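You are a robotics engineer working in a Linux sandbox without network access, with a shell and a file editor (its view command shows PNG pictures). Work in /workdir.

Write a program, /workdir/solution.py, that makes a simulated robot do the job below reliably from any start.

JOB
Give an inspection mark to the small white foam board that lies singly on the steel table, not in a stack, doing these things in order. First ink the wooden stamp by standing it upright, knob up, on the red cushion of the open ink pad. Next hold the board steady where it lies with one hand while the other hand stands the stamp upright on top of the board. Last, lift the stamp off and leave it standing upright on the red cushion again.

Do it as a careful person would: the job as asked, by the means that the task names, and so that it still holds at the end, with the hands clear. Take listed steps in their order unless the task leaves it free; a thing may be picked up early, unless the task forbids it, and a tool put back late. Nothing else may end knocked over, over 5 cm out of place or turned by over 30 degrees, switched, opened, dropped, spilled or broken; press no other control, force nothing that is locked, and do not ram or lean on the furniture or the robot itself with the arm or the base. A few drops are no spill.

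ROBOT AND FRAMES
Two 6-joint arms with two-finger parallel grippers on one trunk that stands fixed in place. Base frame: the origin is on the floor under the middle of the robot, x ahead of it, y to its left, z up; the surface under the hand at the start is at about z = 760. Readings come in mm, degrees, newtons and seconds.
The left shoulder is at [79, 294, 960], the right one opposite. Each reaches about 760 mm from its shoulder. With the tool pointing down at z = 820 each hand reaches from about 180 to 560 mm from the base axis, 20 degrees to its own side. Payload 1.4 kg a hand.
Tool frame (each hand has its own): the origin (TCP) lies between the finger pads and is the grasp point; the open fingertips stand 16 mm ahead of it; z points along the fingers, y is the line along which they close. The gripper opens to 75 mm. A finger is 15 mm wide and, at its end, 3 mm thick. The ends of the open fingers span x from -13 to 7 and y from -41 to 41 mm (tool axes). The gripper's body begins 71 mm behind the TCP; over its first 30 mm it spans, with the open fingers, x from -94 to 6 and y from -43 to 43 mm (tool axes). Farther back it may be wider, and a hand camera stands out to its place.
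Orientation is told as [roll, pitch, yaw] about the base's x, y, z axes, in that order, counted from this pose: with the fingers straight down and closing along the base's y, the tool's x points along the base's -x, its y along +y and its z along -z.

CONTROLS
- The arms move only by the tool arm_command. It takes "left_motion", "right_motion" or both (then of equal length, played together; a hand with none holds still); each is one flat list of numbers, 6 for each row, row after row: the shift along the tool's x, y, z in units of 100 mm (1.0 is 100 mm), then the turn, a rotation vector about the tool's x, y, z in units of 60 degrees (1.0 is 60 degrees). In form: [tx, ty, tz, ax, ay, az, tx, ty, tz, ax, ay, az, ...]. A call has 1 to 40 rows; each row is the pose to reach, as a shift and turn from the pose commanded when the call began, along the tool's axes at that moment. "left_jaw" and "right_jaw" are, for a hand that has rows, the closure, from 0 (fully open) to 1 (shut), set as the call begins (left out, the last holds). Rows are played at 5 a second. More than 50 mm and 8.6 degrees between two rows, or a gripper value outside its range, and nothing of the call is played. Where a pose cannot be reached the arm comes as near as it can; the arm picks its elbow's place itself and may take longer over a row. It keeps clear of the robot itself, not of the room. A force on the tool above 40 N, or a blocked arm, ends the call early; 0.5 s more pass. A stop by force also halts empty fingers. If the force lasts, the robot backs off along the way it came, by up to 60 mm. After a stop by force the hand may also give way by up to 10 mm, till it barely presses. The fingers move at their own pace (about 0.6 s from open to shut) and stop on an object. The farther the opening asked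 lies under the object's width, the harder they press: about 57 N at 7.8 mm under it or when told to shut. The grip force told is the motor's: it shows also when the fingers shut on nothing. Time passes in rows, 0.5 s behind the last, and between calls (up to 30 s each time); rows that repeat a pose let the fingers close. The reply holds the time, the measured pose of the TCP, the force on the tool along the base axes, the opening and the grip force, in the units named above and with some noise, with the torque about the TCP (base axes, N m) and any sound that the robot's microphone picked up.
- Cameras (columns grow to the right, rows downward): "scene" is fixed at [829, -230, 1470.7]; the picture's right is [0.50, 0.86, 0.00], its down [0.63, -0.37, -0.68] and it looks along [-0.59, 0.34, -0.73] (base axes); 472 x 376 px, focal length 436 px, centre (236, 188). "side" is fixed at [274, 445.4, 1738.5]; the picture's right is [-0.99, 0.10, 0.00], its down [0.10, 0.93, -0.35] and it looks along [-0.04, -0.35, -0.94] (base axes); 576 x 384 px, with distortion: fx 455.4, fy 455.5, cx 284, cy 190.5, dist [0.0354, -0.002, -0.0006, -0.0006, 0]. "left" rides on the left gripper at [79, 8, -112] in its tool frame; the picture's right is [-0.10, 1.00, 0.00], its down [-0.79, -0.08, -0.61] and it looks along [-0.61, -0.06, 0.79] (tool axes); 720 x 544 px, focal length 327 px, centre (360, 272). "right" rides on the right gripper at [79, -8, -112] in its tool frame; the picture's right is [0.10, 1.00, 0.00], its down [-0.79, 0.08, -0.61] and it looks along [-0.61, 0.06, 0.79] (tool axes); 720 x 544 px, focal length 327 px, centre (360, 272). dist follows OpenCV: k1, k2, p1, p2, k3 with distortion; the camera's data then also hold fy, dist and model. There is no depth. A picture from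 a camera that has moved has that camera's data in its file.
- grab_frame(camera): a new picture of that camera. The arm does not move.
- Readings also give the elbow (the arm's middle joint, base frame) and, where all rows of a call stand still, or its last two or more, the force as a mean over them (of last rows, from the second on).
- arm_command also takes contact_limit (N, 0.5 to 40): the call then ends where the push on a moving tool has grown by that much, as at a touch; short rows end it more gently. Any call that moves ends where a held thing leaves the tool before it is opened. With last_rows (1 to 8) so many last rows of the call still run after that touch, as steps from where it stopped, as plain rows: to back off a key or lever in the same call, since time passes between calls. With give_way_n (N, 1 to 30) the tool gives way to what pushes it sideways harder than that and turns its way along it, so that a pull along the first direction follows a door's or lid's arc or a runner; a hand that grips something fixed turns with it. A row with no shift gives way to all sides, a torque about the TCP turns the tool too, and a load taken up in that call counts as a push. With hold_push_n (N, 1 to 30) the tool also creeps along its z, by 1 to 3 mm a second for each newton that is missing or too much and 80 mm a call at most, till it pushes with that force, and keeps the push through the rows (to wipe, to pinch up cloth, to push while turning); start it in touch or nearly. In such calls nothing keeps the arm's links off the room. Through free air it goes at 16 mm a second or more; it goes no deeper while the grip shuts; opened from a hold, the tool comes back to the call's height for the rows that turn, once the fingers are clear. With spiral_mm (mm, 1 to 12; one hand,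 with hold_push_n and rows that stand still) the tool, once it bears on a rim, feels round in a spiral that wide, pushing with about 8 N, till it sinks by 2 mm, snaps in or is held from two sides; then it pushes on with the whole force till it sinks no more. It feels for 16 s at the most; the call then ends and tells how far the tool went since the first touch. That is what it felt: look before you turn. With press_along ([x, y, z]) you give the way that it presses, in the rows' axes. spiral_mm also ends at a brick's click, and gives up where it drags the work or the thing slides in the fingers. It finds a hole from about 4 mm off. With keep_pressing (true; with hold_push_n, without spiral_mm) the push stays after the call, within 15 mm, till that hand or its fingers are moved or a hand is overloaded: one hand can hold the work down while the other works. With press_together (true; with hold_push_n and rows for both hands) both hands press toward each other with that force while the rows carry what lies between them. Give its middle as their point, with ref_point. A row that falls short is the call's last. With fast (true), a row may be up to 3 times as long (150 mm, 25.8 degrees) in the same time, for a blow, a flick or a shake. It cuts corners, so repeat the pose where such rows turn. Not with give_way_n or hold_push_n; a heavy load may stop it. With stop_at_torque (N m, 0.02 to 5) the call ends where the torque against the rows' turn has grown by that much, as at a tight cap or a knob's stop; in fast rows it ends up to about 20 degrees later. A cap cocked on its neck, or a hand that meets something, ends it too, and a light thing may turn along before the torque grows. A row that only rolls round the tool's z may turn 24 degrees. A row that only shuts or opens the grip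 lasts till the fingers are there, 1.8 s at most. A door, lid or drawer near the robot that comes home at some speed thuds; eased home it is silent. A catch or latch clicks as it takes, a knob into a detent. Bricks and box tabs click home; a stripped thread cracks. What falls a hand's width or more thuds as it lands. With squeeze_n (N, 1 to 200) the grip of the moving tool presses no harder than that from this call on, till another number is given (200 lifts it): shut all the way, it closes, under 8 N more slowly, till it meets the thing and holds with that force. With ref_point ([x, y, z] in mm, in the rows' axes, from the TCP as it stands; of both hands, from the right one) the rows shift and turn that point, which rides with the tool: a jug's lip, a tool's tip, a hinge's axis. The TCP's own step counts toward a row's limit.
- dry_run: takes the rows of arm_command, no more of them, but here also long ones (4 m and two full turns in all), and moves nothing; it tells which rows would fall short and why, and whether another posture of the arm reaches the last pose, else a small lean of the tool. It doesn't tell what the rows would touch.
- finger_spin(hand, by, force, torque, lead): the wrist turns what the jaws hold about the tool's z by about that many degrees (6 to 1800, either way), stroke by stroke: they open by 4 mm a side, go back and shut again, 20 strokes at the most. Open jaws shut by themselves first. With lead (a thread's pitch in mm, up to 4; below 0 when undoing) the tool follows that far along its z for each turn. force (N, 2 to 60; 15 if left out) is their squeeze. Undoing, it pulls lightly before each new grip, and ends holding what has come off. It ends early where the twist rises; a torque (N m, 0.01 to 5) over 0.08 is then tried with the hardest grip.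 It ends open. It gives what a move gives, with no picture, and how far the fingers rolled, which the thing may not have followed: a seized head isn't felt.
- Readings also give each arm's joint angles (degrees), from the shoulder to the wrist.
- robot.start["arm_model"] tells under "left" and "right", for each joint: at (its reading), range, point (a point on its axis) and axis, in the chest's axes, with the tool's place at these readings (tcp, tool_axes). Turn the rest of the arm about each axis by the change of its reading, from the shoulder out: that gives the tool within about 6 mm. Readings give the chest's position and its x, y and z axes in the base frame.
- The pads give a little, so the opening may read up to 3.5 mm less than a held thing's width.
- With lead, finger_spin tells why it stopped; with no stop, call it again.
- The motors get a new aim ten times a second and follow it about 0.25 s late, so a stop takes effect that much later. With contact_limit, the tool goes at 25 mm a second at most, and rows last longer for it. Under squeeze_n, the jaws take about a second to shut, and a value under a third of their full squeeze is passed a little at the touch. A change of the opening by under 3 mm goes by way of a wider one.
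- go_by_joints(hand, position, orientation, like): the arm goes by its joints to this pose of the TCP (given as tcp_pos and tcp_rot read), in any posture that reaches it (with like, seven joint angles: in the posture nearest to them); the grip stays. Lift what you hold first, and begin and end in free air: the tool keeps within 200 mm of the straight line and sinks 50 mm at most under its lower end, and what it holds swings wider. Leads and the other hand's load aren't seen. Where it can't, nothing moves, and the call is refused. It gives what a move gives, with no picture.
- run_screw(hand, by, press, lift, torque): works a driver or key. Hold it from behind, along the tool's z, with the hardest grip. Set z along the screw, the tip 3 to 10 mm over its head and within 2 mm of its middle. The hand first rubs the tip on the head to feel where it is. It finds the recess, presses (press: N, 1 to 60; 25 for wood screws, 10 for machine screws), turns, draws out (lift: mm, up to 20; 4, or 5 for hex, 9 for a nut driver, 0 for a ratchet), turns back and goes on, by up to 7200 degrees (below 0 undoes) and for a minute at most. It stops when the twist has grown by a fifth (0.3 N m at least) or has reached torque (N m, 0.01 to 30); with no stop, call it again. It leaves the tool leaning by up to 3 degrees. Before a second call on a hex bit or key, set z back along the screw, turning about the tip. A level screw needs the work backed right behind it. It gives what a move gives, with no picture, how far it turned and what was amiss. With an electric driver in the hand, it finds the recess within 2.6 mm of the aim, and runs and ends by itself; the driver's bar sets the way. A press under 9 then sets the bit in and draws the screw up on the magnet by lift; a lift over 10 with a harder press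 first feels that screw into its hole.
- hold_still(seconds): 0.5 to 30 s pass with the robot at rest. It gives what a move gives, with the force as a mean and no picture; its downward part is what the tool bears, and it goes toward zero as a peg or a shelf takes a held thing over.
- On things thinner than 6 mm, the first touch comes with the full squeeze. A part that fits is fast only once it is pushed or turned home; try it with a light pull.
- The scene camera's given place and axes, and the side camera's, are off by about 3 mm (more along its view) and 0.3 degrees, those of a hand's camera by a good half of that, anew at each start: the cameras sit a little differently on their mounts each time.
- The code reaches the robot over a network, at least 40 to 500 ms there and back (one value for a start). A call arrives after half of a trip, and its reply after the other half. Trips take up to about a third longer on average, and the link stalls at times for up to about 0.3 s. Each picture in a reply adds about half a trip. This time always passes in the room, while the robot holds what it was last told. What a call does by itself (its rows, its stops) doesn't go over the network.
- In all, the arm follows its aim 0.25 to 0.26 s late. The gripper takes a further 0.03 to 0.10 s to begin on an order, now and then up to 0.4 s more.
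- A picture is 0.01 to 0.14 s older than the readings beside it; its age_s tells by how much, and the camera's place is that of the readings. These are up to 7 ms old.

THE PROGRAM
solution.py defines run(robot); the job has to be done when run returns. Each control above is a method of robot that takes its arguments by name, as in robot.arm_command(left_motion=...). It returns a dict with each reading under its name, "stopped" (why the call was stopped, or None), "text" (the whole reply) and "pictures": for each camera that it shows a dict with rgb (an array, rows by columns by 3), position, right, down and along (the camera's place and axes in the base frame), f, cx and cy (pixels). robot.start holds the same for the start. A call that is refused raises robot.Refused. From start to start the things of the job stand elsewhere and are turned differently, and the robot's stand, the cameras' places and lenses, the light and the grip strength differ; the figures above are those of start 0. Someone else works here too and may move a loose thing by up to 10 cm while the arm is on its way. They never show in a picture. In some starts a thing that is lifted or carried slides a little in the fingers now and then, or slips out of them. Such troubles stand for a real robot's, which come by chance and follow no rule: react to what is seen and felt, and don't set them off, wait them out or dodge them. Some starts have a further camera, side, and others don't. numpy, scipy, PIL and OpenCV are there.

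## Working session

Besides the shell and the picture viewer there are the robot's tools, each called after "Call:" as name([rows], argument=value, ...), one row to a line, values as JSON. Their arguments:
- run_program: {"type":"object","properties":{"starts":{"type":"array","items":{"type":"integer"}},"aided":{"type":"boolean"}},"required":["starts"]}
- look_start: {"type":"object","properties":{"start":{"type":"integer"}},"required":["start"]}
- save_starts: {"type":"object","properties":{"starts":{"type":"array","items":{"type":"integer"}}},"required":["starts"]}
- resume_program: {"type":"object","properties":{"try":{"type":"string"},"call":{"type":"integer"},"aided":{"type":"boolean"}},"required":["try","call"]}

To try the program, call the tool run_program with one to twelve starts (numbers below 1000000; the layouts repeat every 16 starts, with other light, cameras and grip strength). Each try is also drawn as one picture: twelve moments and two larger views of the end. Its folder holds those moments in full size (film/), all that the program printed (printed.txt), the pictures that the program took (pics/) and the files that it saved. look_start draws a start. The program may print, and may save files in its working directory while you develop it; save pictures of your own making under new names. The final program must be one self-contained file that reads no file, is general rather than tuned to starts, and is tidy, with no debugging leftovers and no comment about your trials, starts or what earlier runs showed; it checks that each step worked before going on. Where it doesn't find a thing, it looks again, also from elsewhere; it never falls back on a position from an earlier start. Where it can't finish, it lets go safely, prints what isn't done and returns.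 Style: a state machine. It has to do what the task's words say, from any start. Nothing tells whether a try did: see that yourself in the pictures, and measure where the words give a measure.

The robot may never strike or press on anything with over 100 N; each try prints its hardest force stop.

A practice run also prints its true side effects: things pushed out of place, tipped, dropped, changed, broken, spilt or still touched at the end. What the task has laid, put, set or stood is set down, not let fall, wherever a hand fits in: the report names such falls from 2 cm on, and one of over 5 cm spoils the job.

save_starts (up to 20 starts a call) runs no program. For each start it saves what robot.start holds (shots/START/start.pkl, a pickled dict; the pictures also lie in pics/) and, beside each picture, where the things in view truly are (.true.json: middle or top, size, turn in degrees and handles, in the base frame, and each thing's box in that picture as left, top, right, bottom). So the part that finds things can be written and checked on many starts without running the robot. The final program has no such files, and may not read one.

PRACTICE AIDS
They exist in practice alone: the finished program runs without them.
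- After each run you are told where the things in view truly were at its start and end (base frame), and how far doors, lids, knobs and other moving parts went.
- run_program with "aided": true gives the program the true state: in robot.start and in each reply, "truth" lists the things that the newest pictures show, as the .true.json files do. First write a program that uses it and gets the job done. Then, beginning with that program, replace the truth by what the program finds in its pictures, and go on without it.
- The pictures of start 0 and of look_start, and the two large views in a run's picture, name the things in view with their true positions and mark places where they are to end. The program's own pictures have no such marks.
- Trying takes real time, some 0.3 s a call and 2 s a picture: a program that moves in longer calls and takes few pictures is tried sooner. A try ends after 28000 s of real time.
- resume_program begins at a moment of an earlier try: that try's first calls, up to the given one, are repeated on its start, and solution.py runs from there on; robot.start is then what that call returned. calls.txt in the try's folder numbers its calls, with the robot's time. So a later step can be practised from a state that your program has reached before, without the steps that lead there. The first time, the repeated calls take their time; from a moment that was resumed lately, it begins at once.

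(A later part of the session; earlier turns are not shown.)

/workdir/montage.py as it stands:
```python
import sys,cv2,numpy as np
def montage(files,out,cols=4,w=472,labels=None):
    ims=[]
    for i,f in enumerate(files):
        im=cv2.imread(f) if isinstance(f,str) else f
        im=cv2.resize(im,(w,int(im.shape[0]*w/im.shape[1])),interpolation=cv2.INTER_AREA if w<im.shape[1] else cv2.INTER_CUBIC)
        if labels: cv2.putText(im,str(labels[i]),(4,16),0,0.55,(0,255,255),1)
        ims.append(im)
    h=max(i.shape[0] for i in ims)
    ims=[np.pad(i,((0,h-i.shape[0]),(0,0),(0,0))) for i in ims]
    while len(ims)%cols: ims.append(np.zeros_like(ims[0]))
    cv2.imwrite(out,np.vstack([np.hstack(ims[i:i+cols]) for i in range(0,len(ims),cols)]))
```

View /workdir/view/scene.png

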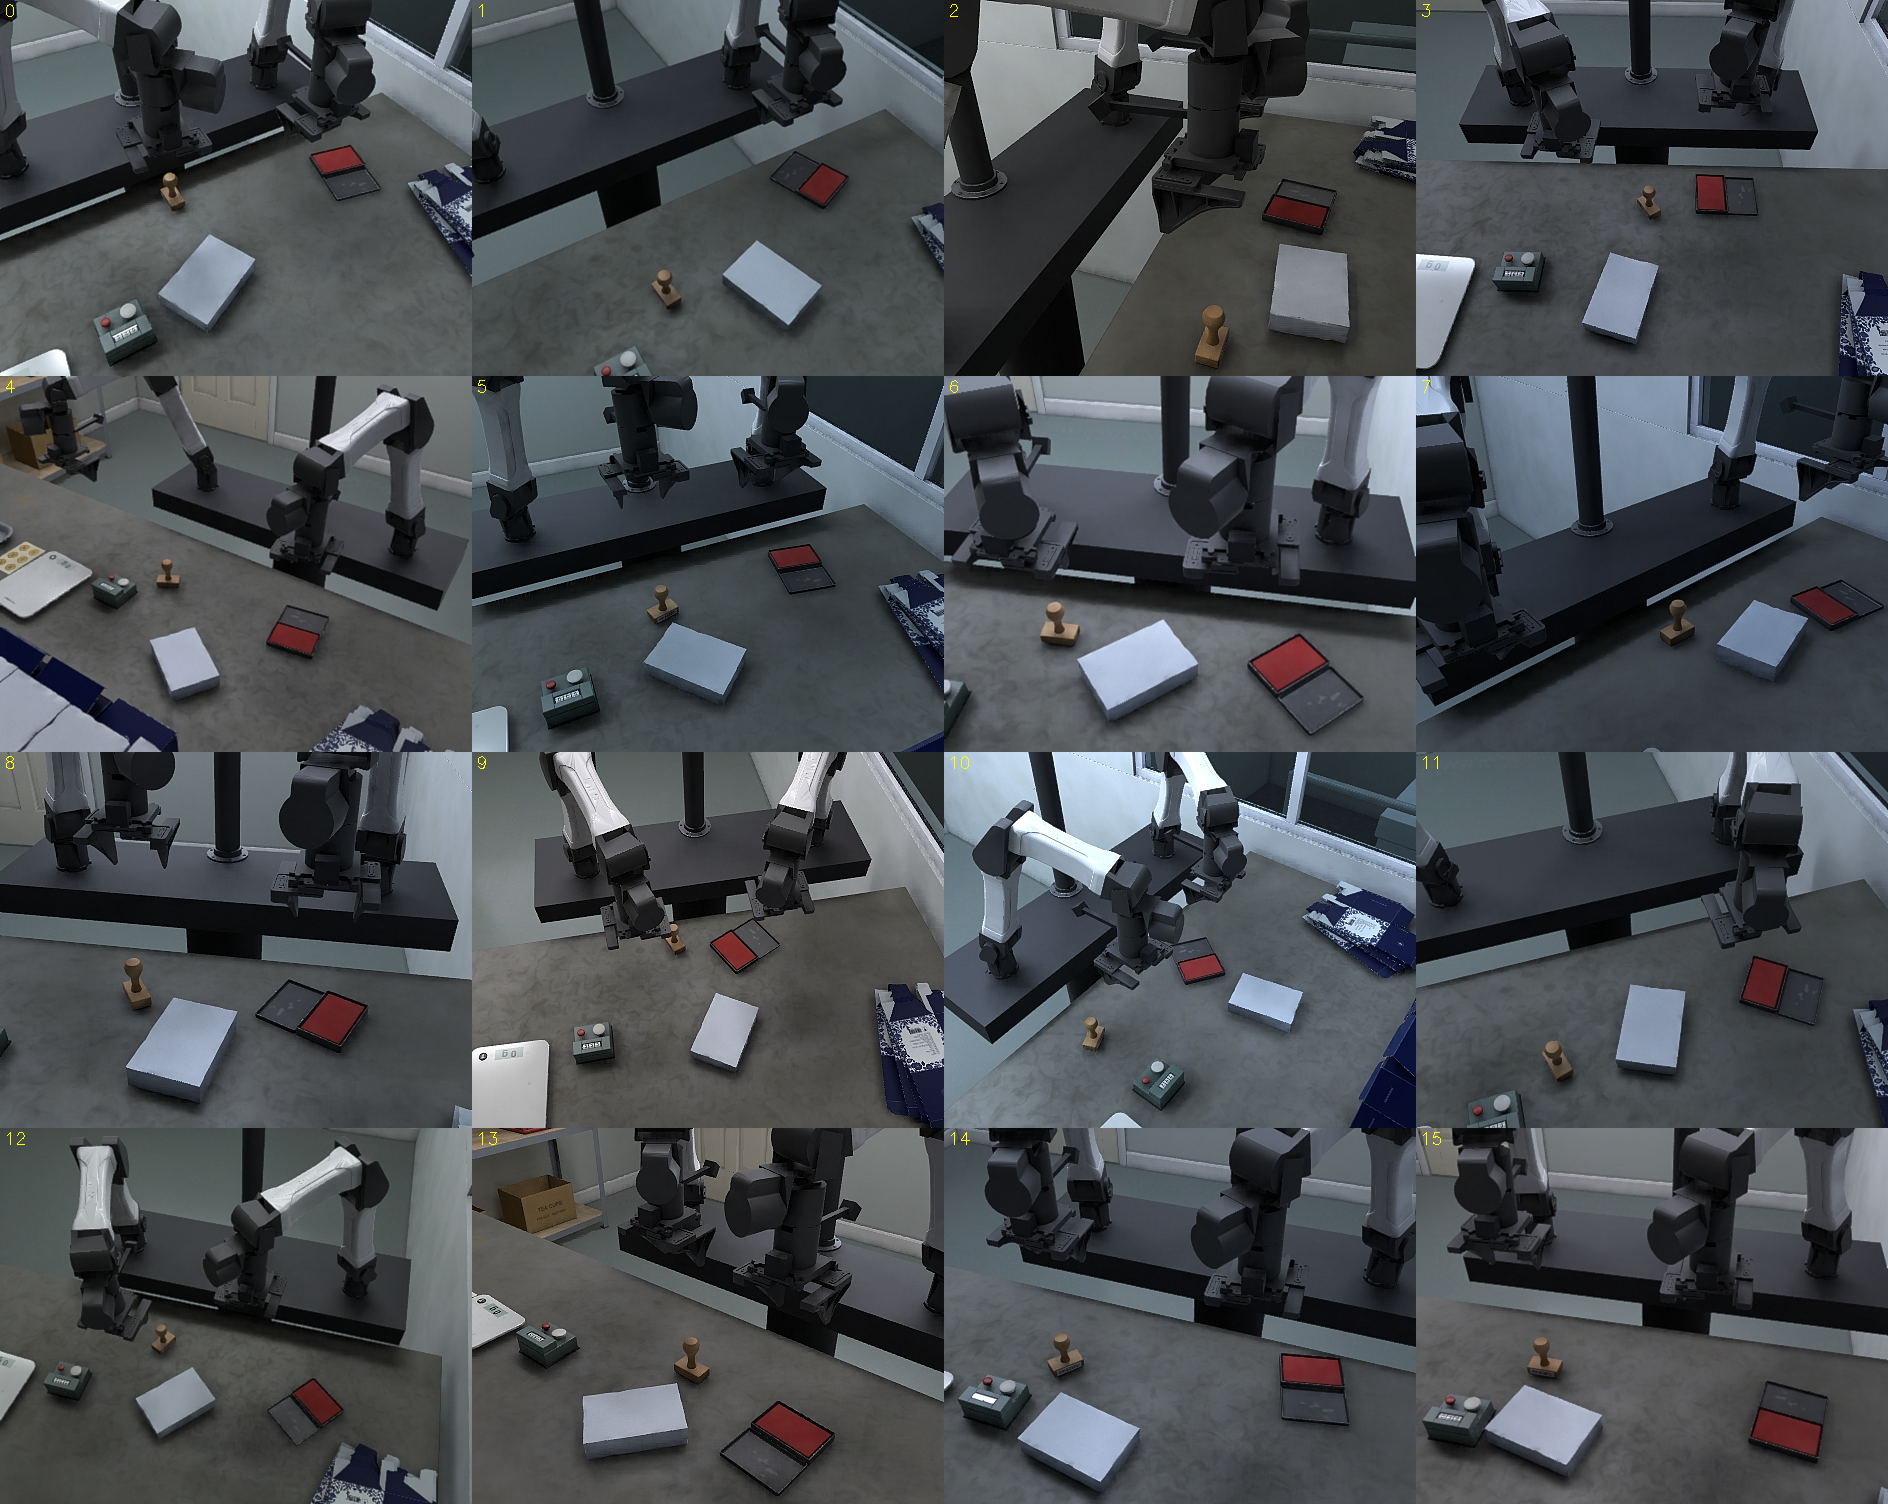

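View /workdir/view/right.png

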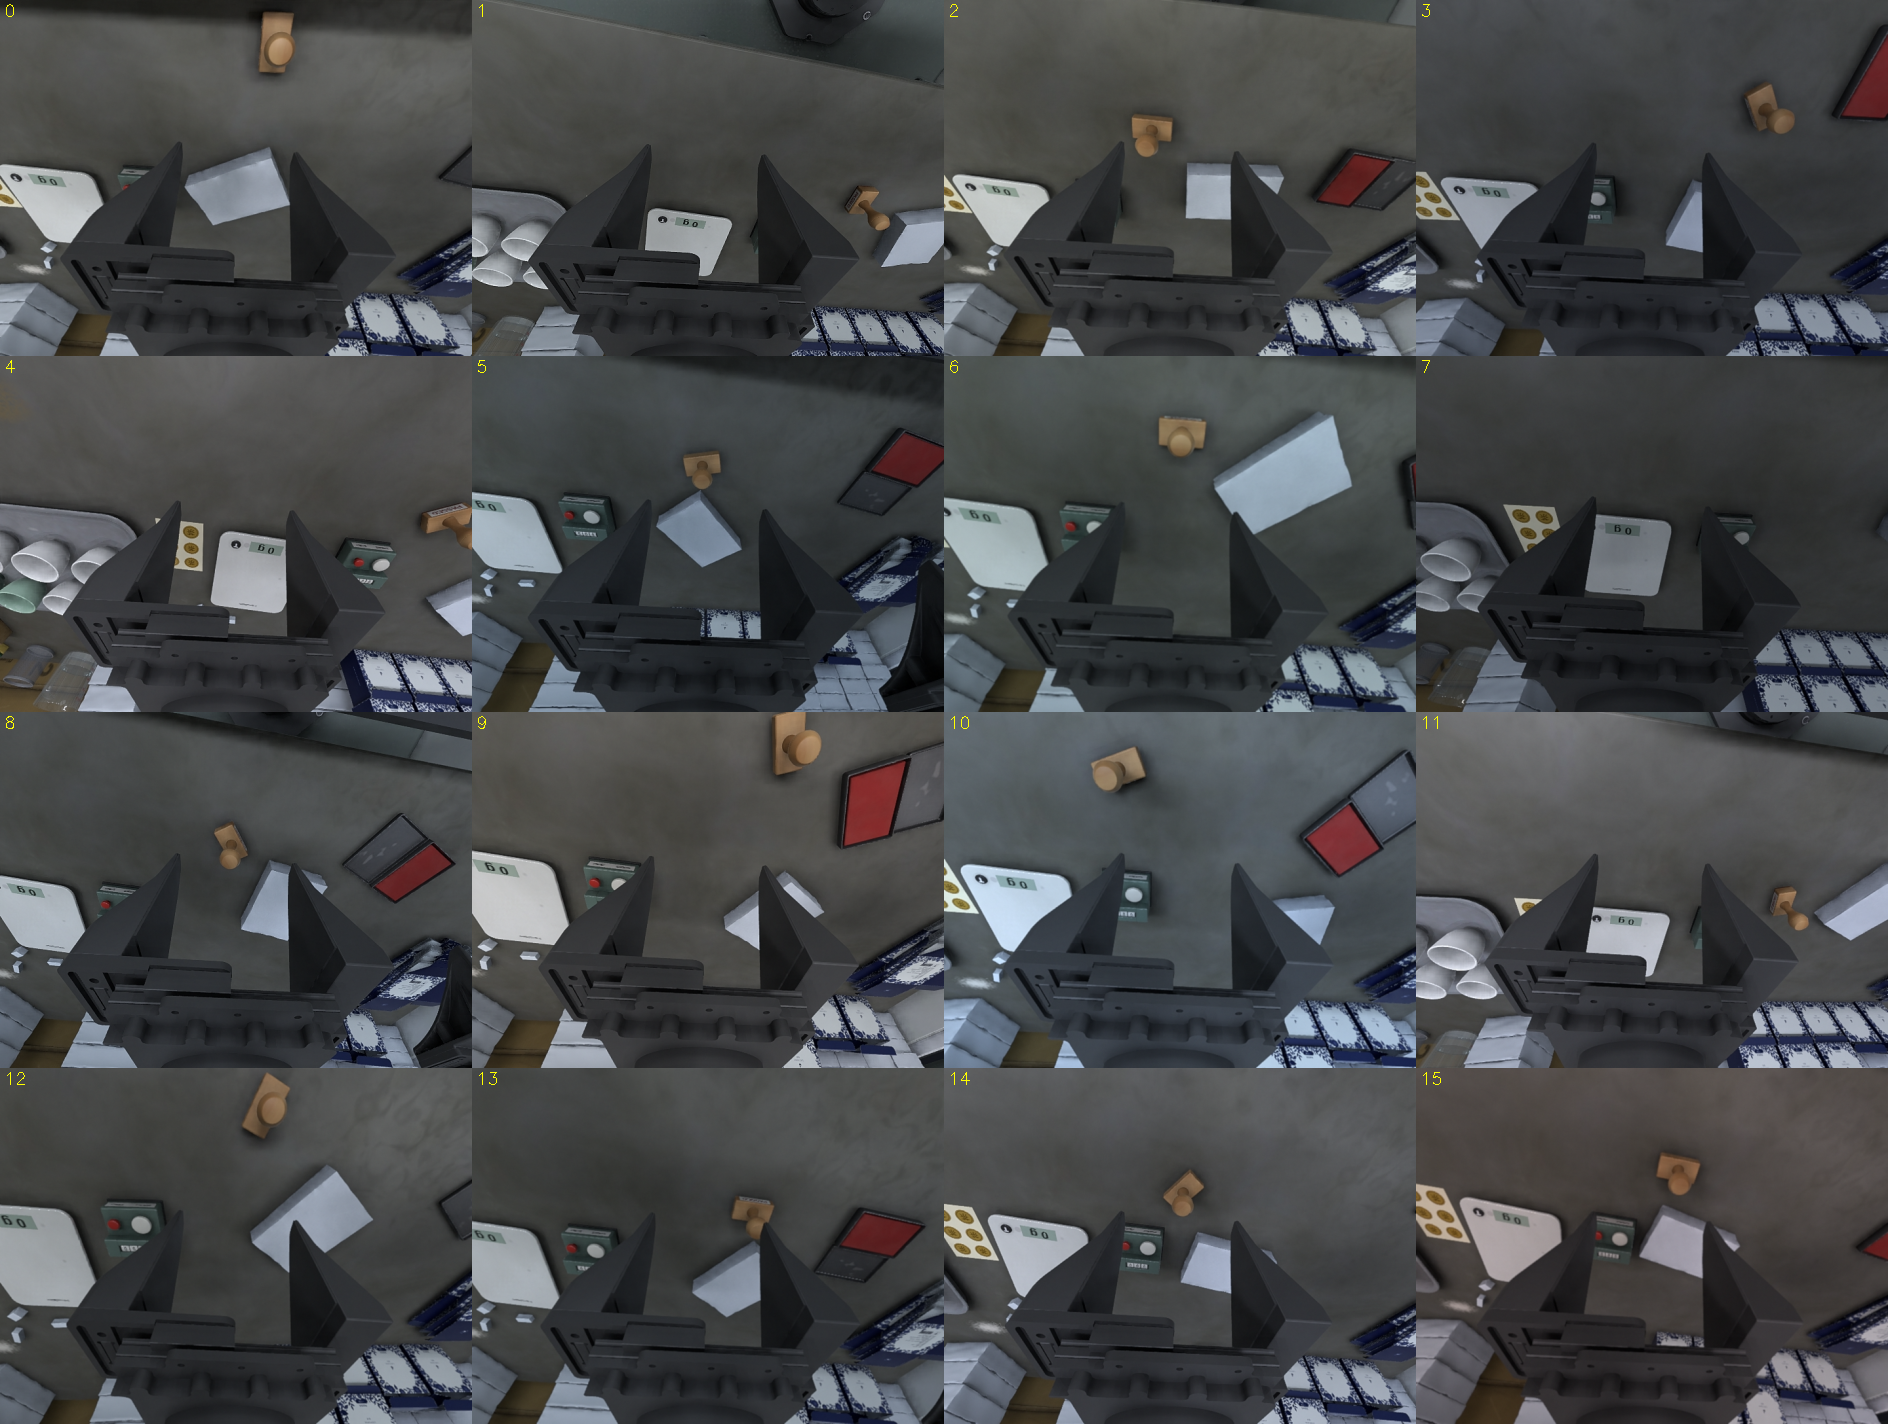

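View /workdir/view/left.png

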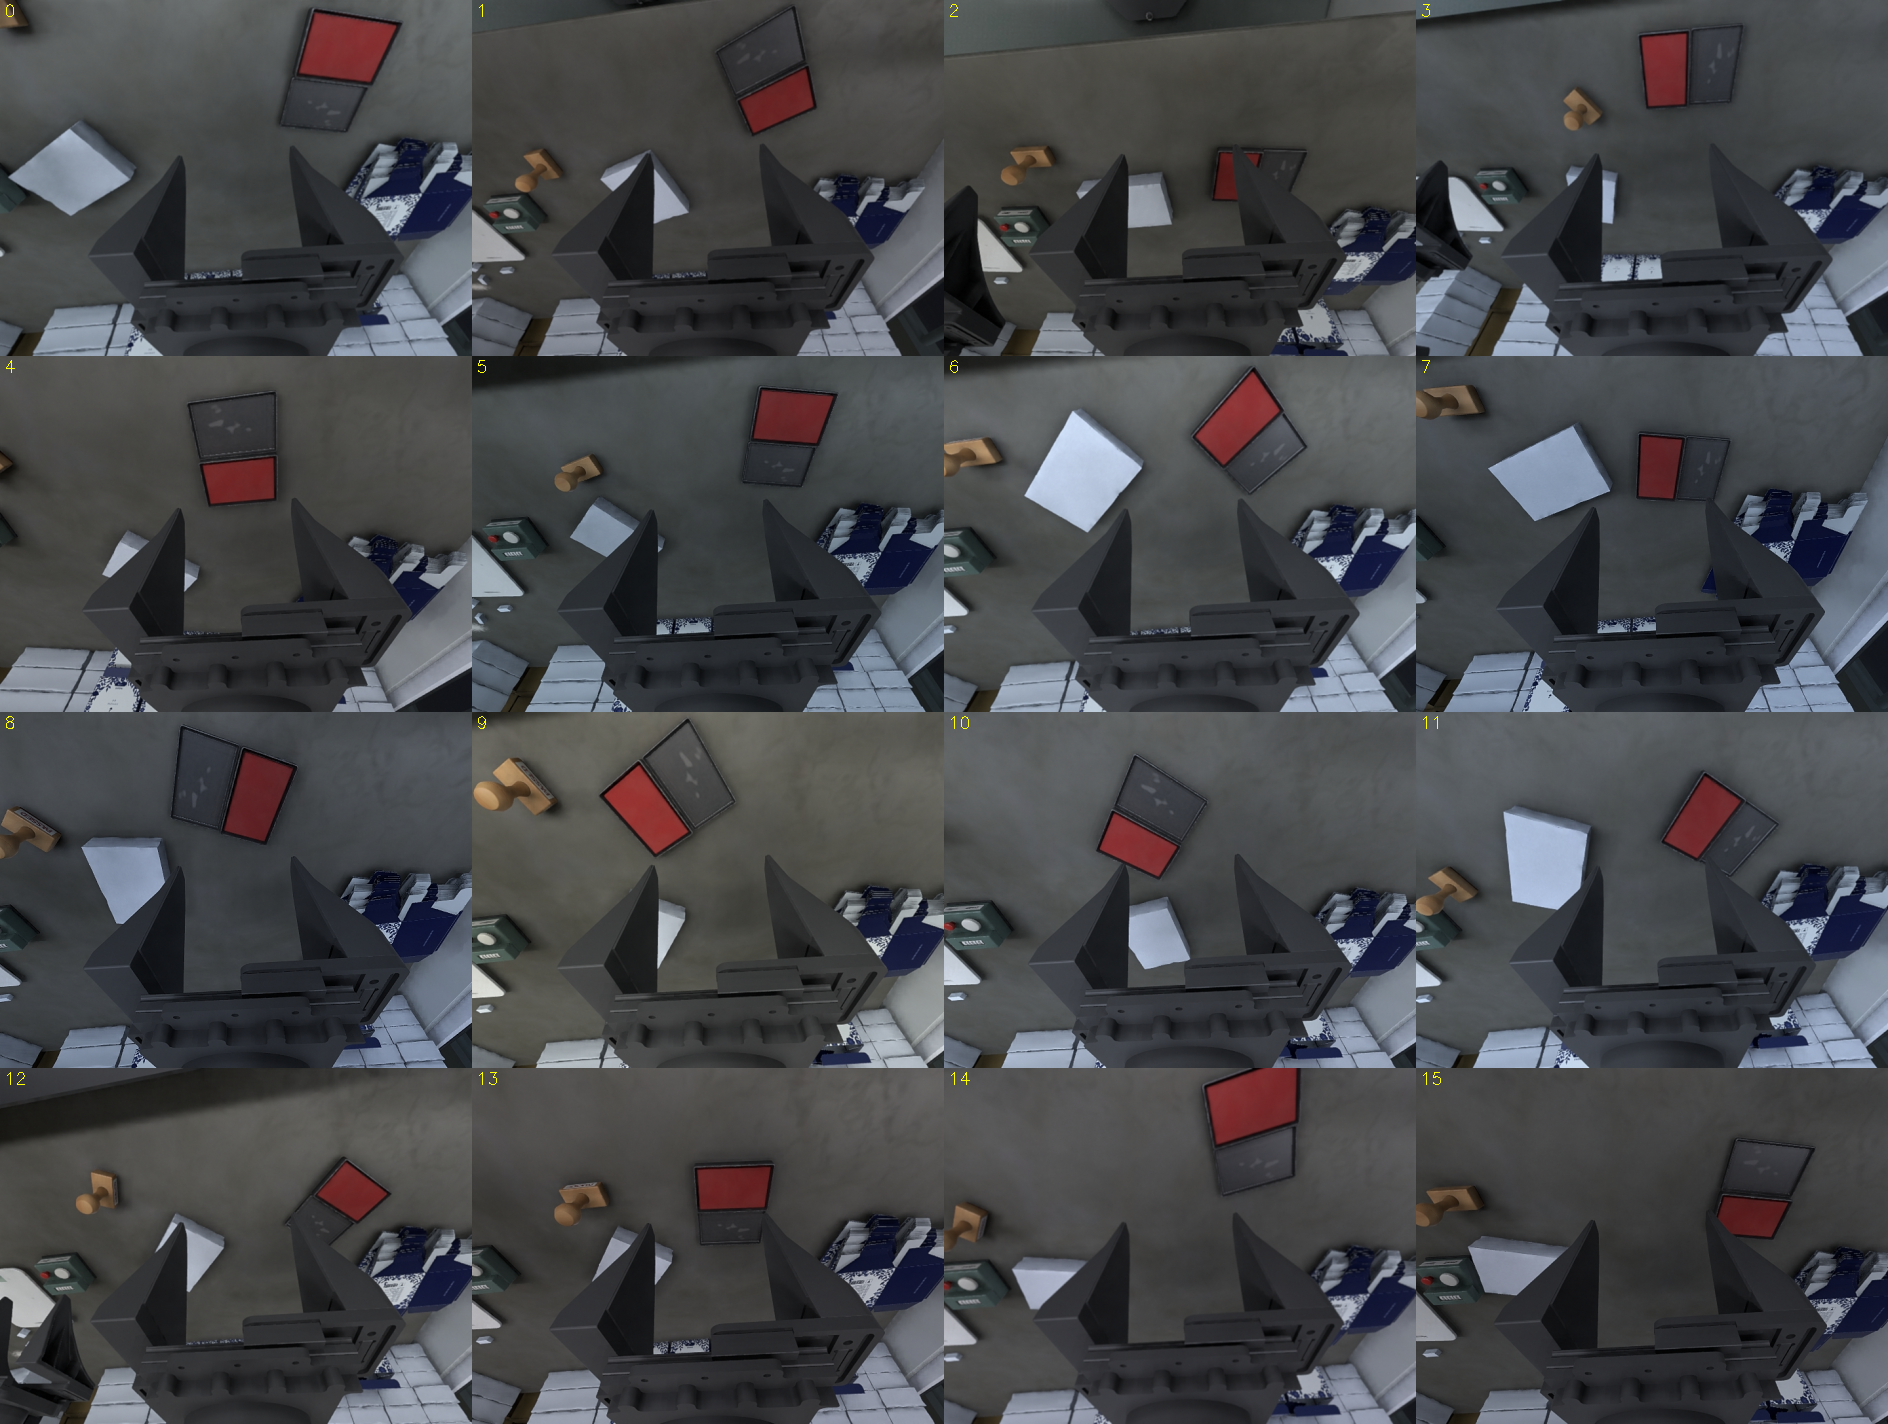

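View /workdir/view/side.png

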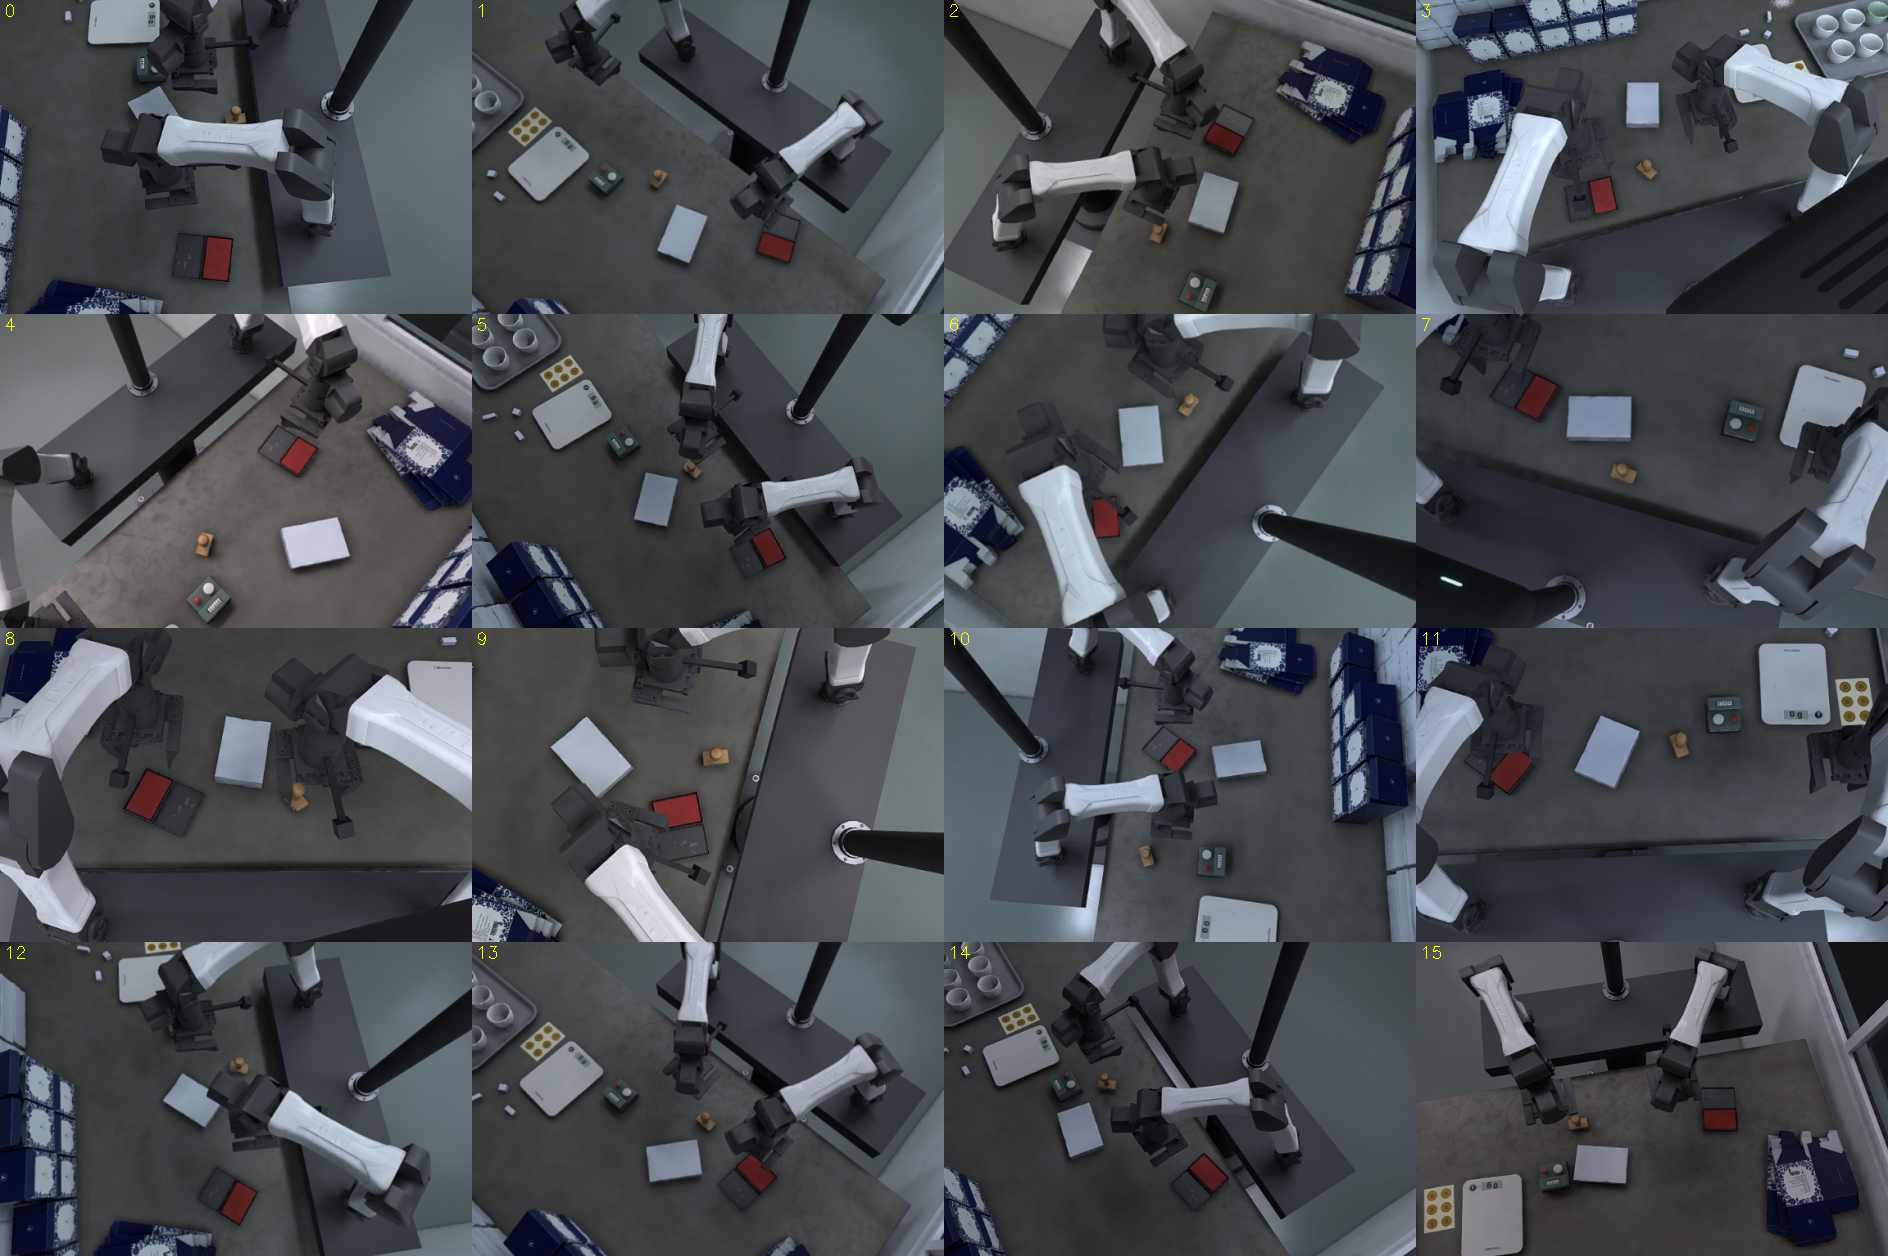

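```bash
cd /workdir; python3 -c "
from montage import *
import json
ims=[];lab=[]
for s,c in [(0,'right'),(9,'left'),(8,'left'),(12,'left'),(13,'left'),(6,'scene'),(2,'scene'),(11,'right'),(1,'right'),(4,'right'),(9,'right'),(13,'scene')]:
    t=json.load(open(f'shots/{s}/pics/000_{c}.true.json'))
    b=[o for o in t['things'] if o['name']=='inspection stamp'][0]['box']
    im=cv2.imread(f'shots/{s}/pics/000_{c}.png')
    im=np.pad(im,((100,100),(100,100),(0,0)))
    cx,cy=(b[0]+b[2])//2+100,(b[1]+b[3])//2+100;r=max(b[2]-b[0],b[3]-b[1])//2+10
    ims.append(im[cy-r:cy+r,cx-r:cx+r]);lab.append(f'{s}{c}')
montage(ims,'view/a.png',cols=4,w=360,labels=lab)
"
```

```text
(no output)
```

View /workdir/view/a.png

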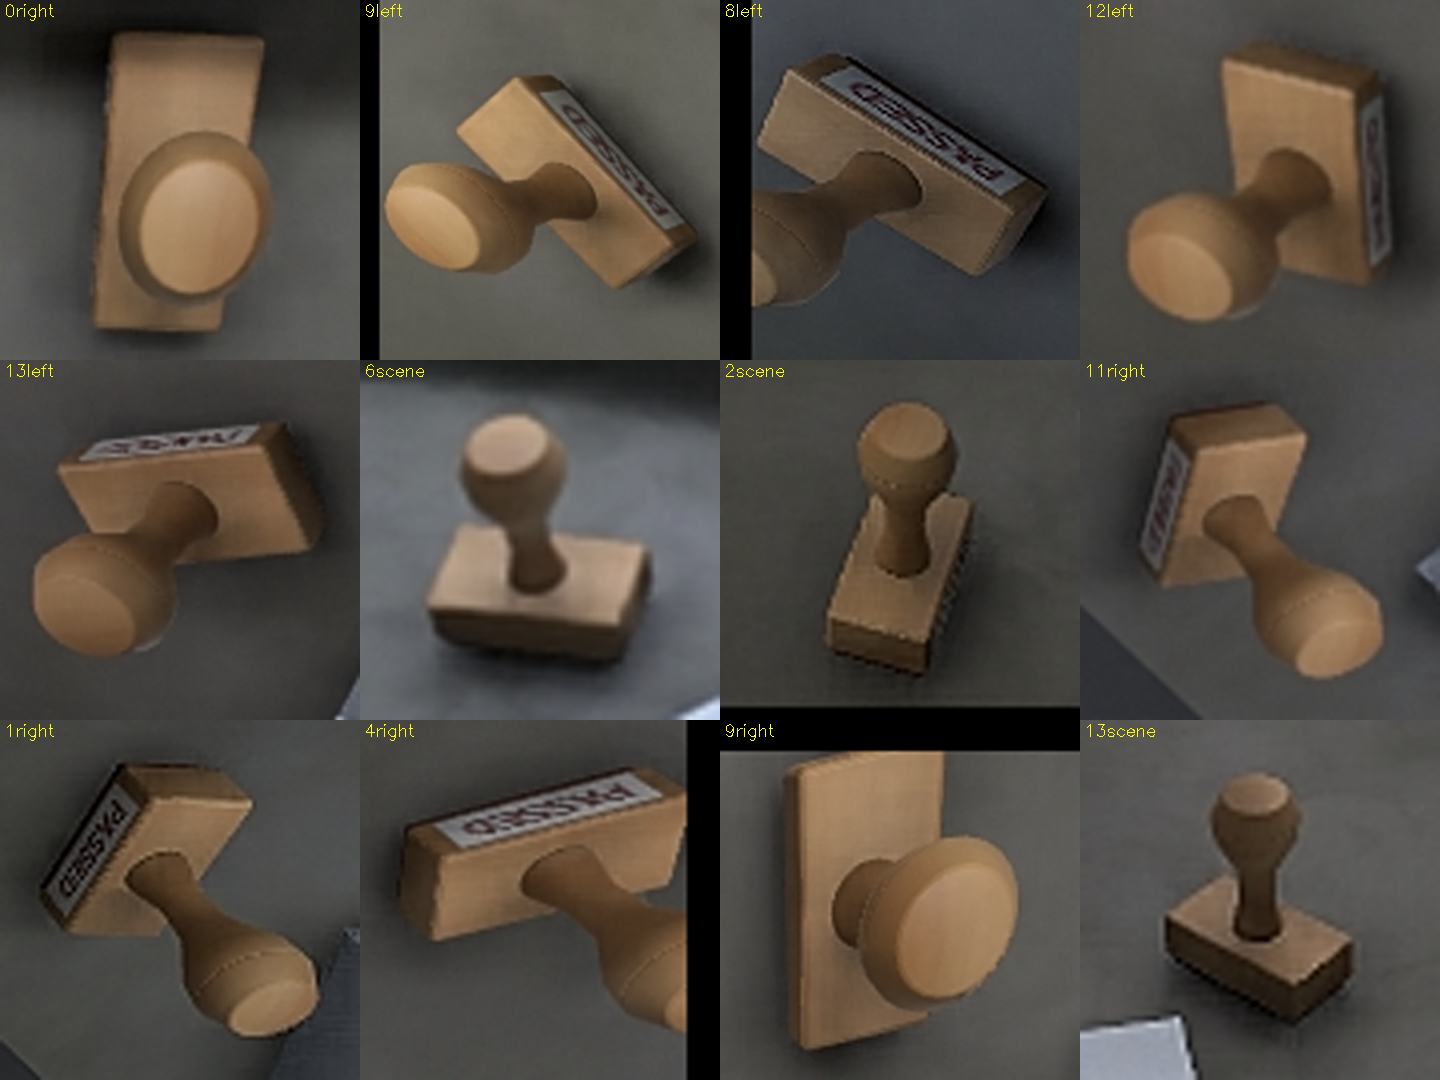

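Call:
save_starts(starts=[16,17,18,19,20,21,22,23,24,25,26,27,28,29,30,31,32,33,34,35])

```text
shots/16: start.pkl, pics/000_scene.true.json, pics/000_right.true.json, pics/000_left.true.json, pics/000_side.true.json
shots/17: start.pkl, pics/000_scene.true.json, pics/000_right.true.json, pics/000_left.true.json, pics/000_side.true.json
shots/18: start.pkl, pics/000_scene.true.json, pics/000_right.true.json, pics/000_left.true.json, pics/000_side.true.json
shots/19: start.pkl, pics/000_scene.true.json, pics/000_right.true.json, pics/000_left.true.json, pics/000_side.true.json
shots/20: start.pkl, pics/000_scene.true.json, pics/000_right.true.json, pics/000_left.true.json, pics/000_side.true.json
shots/21: start.pkl, pics/000_scene.true.json, pics/000_right.true.json, pics/000_left.true.json, pics/000_side.true.json
shots/22: start.pkl, pics/000_scene.true.json, pics/000_right.true.json, pics/000_left.true.json, pics/000_side.true.json
shots/23: start.pkl, pics/000_scene.true.json, pics/000_right.true.json, pics/000_left.true.json, pics/000_side.true.json
shots/24: start.pkl, pics/000_scene.true.json, pics/000_right.true.json, pics/000_left.true.json, pics/000_side.true.json
shots/25: start.pkl, pics/000_scene.true.json, pics/000_right.true.json, pics/000_left.true.json, pics/000_side.true.json
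shots/26: start.pkl, pics/000_scene.true.json, pics/000_right.true.json, pics/000_left.true.json, pics/000_side.true.json
shots/27: start.pkl, pics/000_scene.true.json, pics/000_right.true.json, pics/000_left.true.json, pics/000_side.true.json
shots/28: start.pkl, pics/000_scene.true.json, pics/000_right.true.json, pics/000_left.true.json, pics/000_side.true.json
shots/29: start.pkl, pics/000_scene.true.json, pics/000_right.true.json, pics/000_left.true.json, pics/000_side.true.json
shots/30: start.pkl, pics/000_scene.true.json, pics/000_right.true.json, pics/000_left.true.json, pics/000_side.true.json
shots/31: start.pkl, pics/000_scene.true.json, pics/000_right.true.json, pics/000_left.true.json, pics/000_side.true.json
shots/32: start.pkl, pics/000_scene.true.json, pics/000_right.true.json, pics/000_left.true.json, pics/000_side.true.json
shots/33: start.pkl, pics/000_scene.true.json, pics/000_right.true.json, pics/000_left.true.json, pics/000_side.true.json
shots/34: start.pkl, pics/000_scene.true.json, pics/000_right.true.json, pics/000_left.true.json, pics/000_side.true.json
shots/35: start.pkl, pics/000_scene.true.json, pics/000_right.true.json, pics/000_left.true.json, pics/000_side.true.json
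```

```bash
cd /workdir; cat > common.py <<'E'
import pickle,json,glob,numpy as np
def load(s):
    return pickle.load(open(f'/workdir/shots/{s}/start.pkl','rb'))
def truth(s):
    t=json.load(open(f'/workdir/shots/{s}/pics/000_scene.true.json'))['things']
    o={}
    for x in t:
        if x['name']=='inspection stamp': o['stamp']=x
        if x['name']=='ink pad' and 'top' in x: o['pad']=x
        if x['name']=='white foam block': o['board']=x
    return o
E
python3 -c "
from common import *
for s in [0,16,32,1,17,33,2,18,34,3,19,35,4,20]:
    d=load(s);t=truth(s)
    print(s,t['stamp']['centre'],t['stamp']['yaw'],t['pad']['top'],t['pad']['yaw'],t['board']['centre'],t['board']['yaw'],d['pictures']['scene']['position'],d['pictures']['scene']['f'],list(d['pictures']),d['left_tcp_pos'],d['right_tcp_pos'])
from scipy.spatial.transform import Rotation as Ro
np.set_printoptions(precision=2,suppress=True,linewidth=150)
for s in [0,1,5]:
  d=load(s)
  for h in ('left','right'):
    m=d['arm_model'][h]
    P=np.array(m['point']);A=np.array(m['axis']);q=np.radians(m['at'])
    q0=np.radians([0,0,0,90,0,90,0])
    tcp=np.array(m['tcp']);R=np.array(m['tool_axes']).T
    for i in [6,5,4,3,1,0]:
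        r=Ro.from_rotvec(A[i]/np.linalg.norm(A[i])*(q0[i]-q[i]))
        P[i+1:]=r.apply(P[i+1:]-P[i])+P[i];A[i+1:]=r.apply(A[i+1:]);tcp=r.apply(tcp-P[i])+P[i];R=r.as_matrix()@R
    print(s,h);print(np.hstack([P,A]));print(tcp);print(R)
" | head -80
```

```text
0 [221.0, -30.0, 798.0] 1.0 [307.0, 349.0, 774.0] -102.0 [443.0, -60.0, 777.0] 117.0 [ 829.  -230.  1470.7] 436.5 ['scene', 'right', 'left', 'side'] [337.6, 202.9, 957.3] [267.2, -56.2, 957.6]
16 [221.0, -30.0, 798.0] 1.0 [307.0, 349.0, 774.0] -102.0 [443.0, -60.0, 777.0] 117.0 [-245.1  532.5 1516. ] 516.5 ['scene', 'right', 'left', 'side'] [355.1, 169.8, 957.6] [256.7, -88.4, 1016.2]
32 [221.0, -30.0, 798.0] 1.0 [307.0, 349.0, 774.0] -102.0 [443.0, -60.0, 777.0] 117.0 [ 803.4  287.6 1579.8] 516.5 ['scene', 'right', 'left', 'side'] [353.2, 174.3, 957.8] [313.8, -109.8, 957.9]
1 [445.0, -92.0, 798.0] 5.0 [377.0, 333.0, 774.0] 111.0 [531.0, 86.0, 777.0] -162.0 [ 895.1 -254.5 1612.7] 501.4 ['scene', 'right', 'left', 'side'] [323.8, 227.2, 991.5] [292.8, -418.7, 956.2]
17 [445.0, -92.0, 798.0] 5.0 [377.0, 333.0, 774.0] 111.0 [531.0, 86.0, 777.0] -162.0 [ 969.2 -414.7 1457.2] 486.9 ['scene', 'right', 'left', 'side'] [358.2, 290.2, 955.0] [293.8, -417.2, 984.0]
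33 [445.0, -92.0, 798.0] 5.0 [377.0, 333.0, 774.0] 111.0 [531.0, 86.0, 777.0] -161.0 [1037.3 -375.6 1399.2] 481.8 ['scene', 'right', 'left', 'side'] [363.9, 228.2, 957.0] [291.4, -416.0, 955.5]
2 [392.0, -122.0, 798.0] 90.0 [454.0, 217.0, 774.0] -5.0 [501.0, 18.0, 777.0] 95.0 [ 499.9 -570.3 1317.5] 516.5 ['scene', 'right', 'left', 'side'] [302.0, 141.3, 957.5] [323.8, -77.0, 957.9]
18 [392.0, -122.0, 798.0] 90.0 [454.0, 217.0, 774.0] -5.0 [501.0, 18.0, 777.0] 95.0 [1225.5 -288.7 1498. ] 516.5 ['scene', 'right', 'left', 'side'] [355.6, 169.4, 957.9] [309.6, -123.0, 1003.2]
34 [392.0, -122.0, 798.0] 90.0 [454.0, 217.0, 774.0] -5.0 [501.0, 18.0, 777.0] 95.0 [ 576.6 -686.  1712.2] 516.5 ['scene', 'right', 'left', 'side'] [305.2, 132.0, 1007.6] [323.6, -83.6, 957.8]
3 [332.0, 33.0, 798.0] 33.0 [289.0, 178.0, 774.0] -1.0 [555.0, -12.0, 777.0] -15.0 [ 883.8   50.1 1531.2] 405.6 ['scene', 'right', 'left', 'side'] [276.6, 185.7, 1020.0] [313.9, -114.7, 957.9]
19 [332.0, 33.0, 798.0] 33.0 [289.0, 178.0, 774.0] -1.0 [555.0, -12.0, 777.0] -15.0 [ 781.7  303.  1565.7] 516.5 ['scene', 'right', 'left', 'side'] [297.2, 148.9, 984.0] [318.2, -98.1, 957.9]
35 [332.0, 33.0, 798.0] 33.0 [289.0, 178.0, 774.0] -1.0 [555.0, -12.0, 777.0] -15.0 [ 929.  -276.2 1384.4] 414.7 ['scene', 'right', 'left', 'side'] [336.9, 201.8, 957.5] [309.8, -121.5, 957.7]
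4 [399.0, -188.0, 798.0] -61.0 [406.0, 181.0, 774.0] 99.0 [601.0, 16.0, 777.0] 56.0 [1177.6  517.5 1633.8] 516.5 ['scene', 'right', 'left', 'side'] [351.1, 177.5, 958.1] [328.7, -519.8, 958.0]
20 [399.0, -188.0, 798.0] -61.0 [406.0, 181.0, 774.0] 99.0 [601.0, 16.0, 777.0] 56.0 [ 780.2 -494.5 1431.3] 480.9 ['scene', 'right', 'left', 'side'] [306.7, 127.3, 987.4] [310.5, -119.3, 991.5]
0 left
[[ 60.   300.   -40.9    0.     0.    -1.  ]
 [ 80.03 300.02   0.     0.     1.     0.  ]
 [ 80.03 300.02   0.     0.     0.     0.  ]
 [ 79.96 299.97 263.95   0.     1.    -0.  ]
 [324.97 299.95 324.06   0.     1.     0.  ]
 [399.02 299.97 363.6   -0.     0.     1.  ]
 [434.27 300.04 324.06  -1.     0.     0.  ]]
[565.3  299.98 280.05]
[[-0.  0.  1.]
 [-0.  1. -0.]
 [-1. -0. -0.]]
0 right
[[  60.   -300.    -40.9     0.      0.      1.  ]
 [  80.01 -299.93    0.      0.      1.      0.  ]
 [  80.01 -299.93    0.      0.      0.      0.  ]
 [  80.02 -299.98  263.99    0.      1.     -0.  ]
 [ 325.04 -299.93  323.92    0.      1.     -0.  ]
 [ 399.   -300.01  363.44   -0.      0.     -1.  ]
 [ 434.34 -300.02  323.91    1.     -0.     -0.  ]]
[ 565.27 -299.97  279.91]
[[-0. -0.  1.]
 [ 0.  1. -0.]
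 [-1.  0. -0.]]
1 left
[[ 60.   300.   -40.9    0.     0.    -1.  ]
 [ 79.96 299.97  -0.    -0.     1.     0.  ]
 [ 79.96 299.97  -0.     0.     0.     0.  ]
 [ 79.96 299.98 264.01  -0.     1.    -0.  ]
 [324.96 299.99 324.01  -0.     1.    -0.  ]
 [398.97 300.02 363.48  -0.    -0.     1.  ]
 [434.26 300.05 324.02  -1.    -0.    -0.  ]]
[565.28 300.   280.07]
[[ 0. -0.  1.]
 [ 0.  1.  0.]
 [-1.  0.  0.]]
1 right
[[  60.   -300.    -40.9     0.      0.      1.  ]
 [  79.95 -299.97    0.     -0.      1.      0.  ]
 [  79.95 -299.97    0.      0.      0.      0.  ]
 [  80.01 -299.95  263.99   -0.      1.     -0.  ]
 [ 325.02 -299.97  324.     -0.      1.      0.  ]
 [ 399.02 -300.03  363.46   -0.      0.     -1.  ]
 [ 434.32 -299.99  324.      1.      0.     -0.  ]]
[ 565.35 -299.95  279.93]
[[-0. -0.  1.]
 [ 0.  1.  0.]
 [-1. -0. -0.]]
5 left
[[ 60.   300.   -40.9    0.     0.    -1.  ]
 [ 79.99 299.99   0.    -0.     1.     0.  ]
 [ 79.99 299.99   0.     0.     0.     0.  ]
 [ 80.04 299.98 264.03  -0.     1.    -0.  ]
 [325.   300.   323.94  -0.     1.    -0.  ]
 [399.   300.06 363.45   0.     0.     1.  ]
 [434.21 300.   323.96  -1.    -0.     0.  ]]
[565.24 300.07 279.97]
[[-0. -0.  1.]
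 [ 0.  1.  0.]
 [-1.  0. -0.]]
5 right
[[  60.   -300.    -40.9     0.      0.      1.  ]
 [  79.96 -299.99    0.      0.      1.      0.  ]
 [  79.96 -299.99    0.      0.      0.      0.  ]
 [  80.03 -300.    263.97    0.      1.     -0.  ]
 [ 324.95 -299.95  324.06    0.      1.     -0.  ]
```

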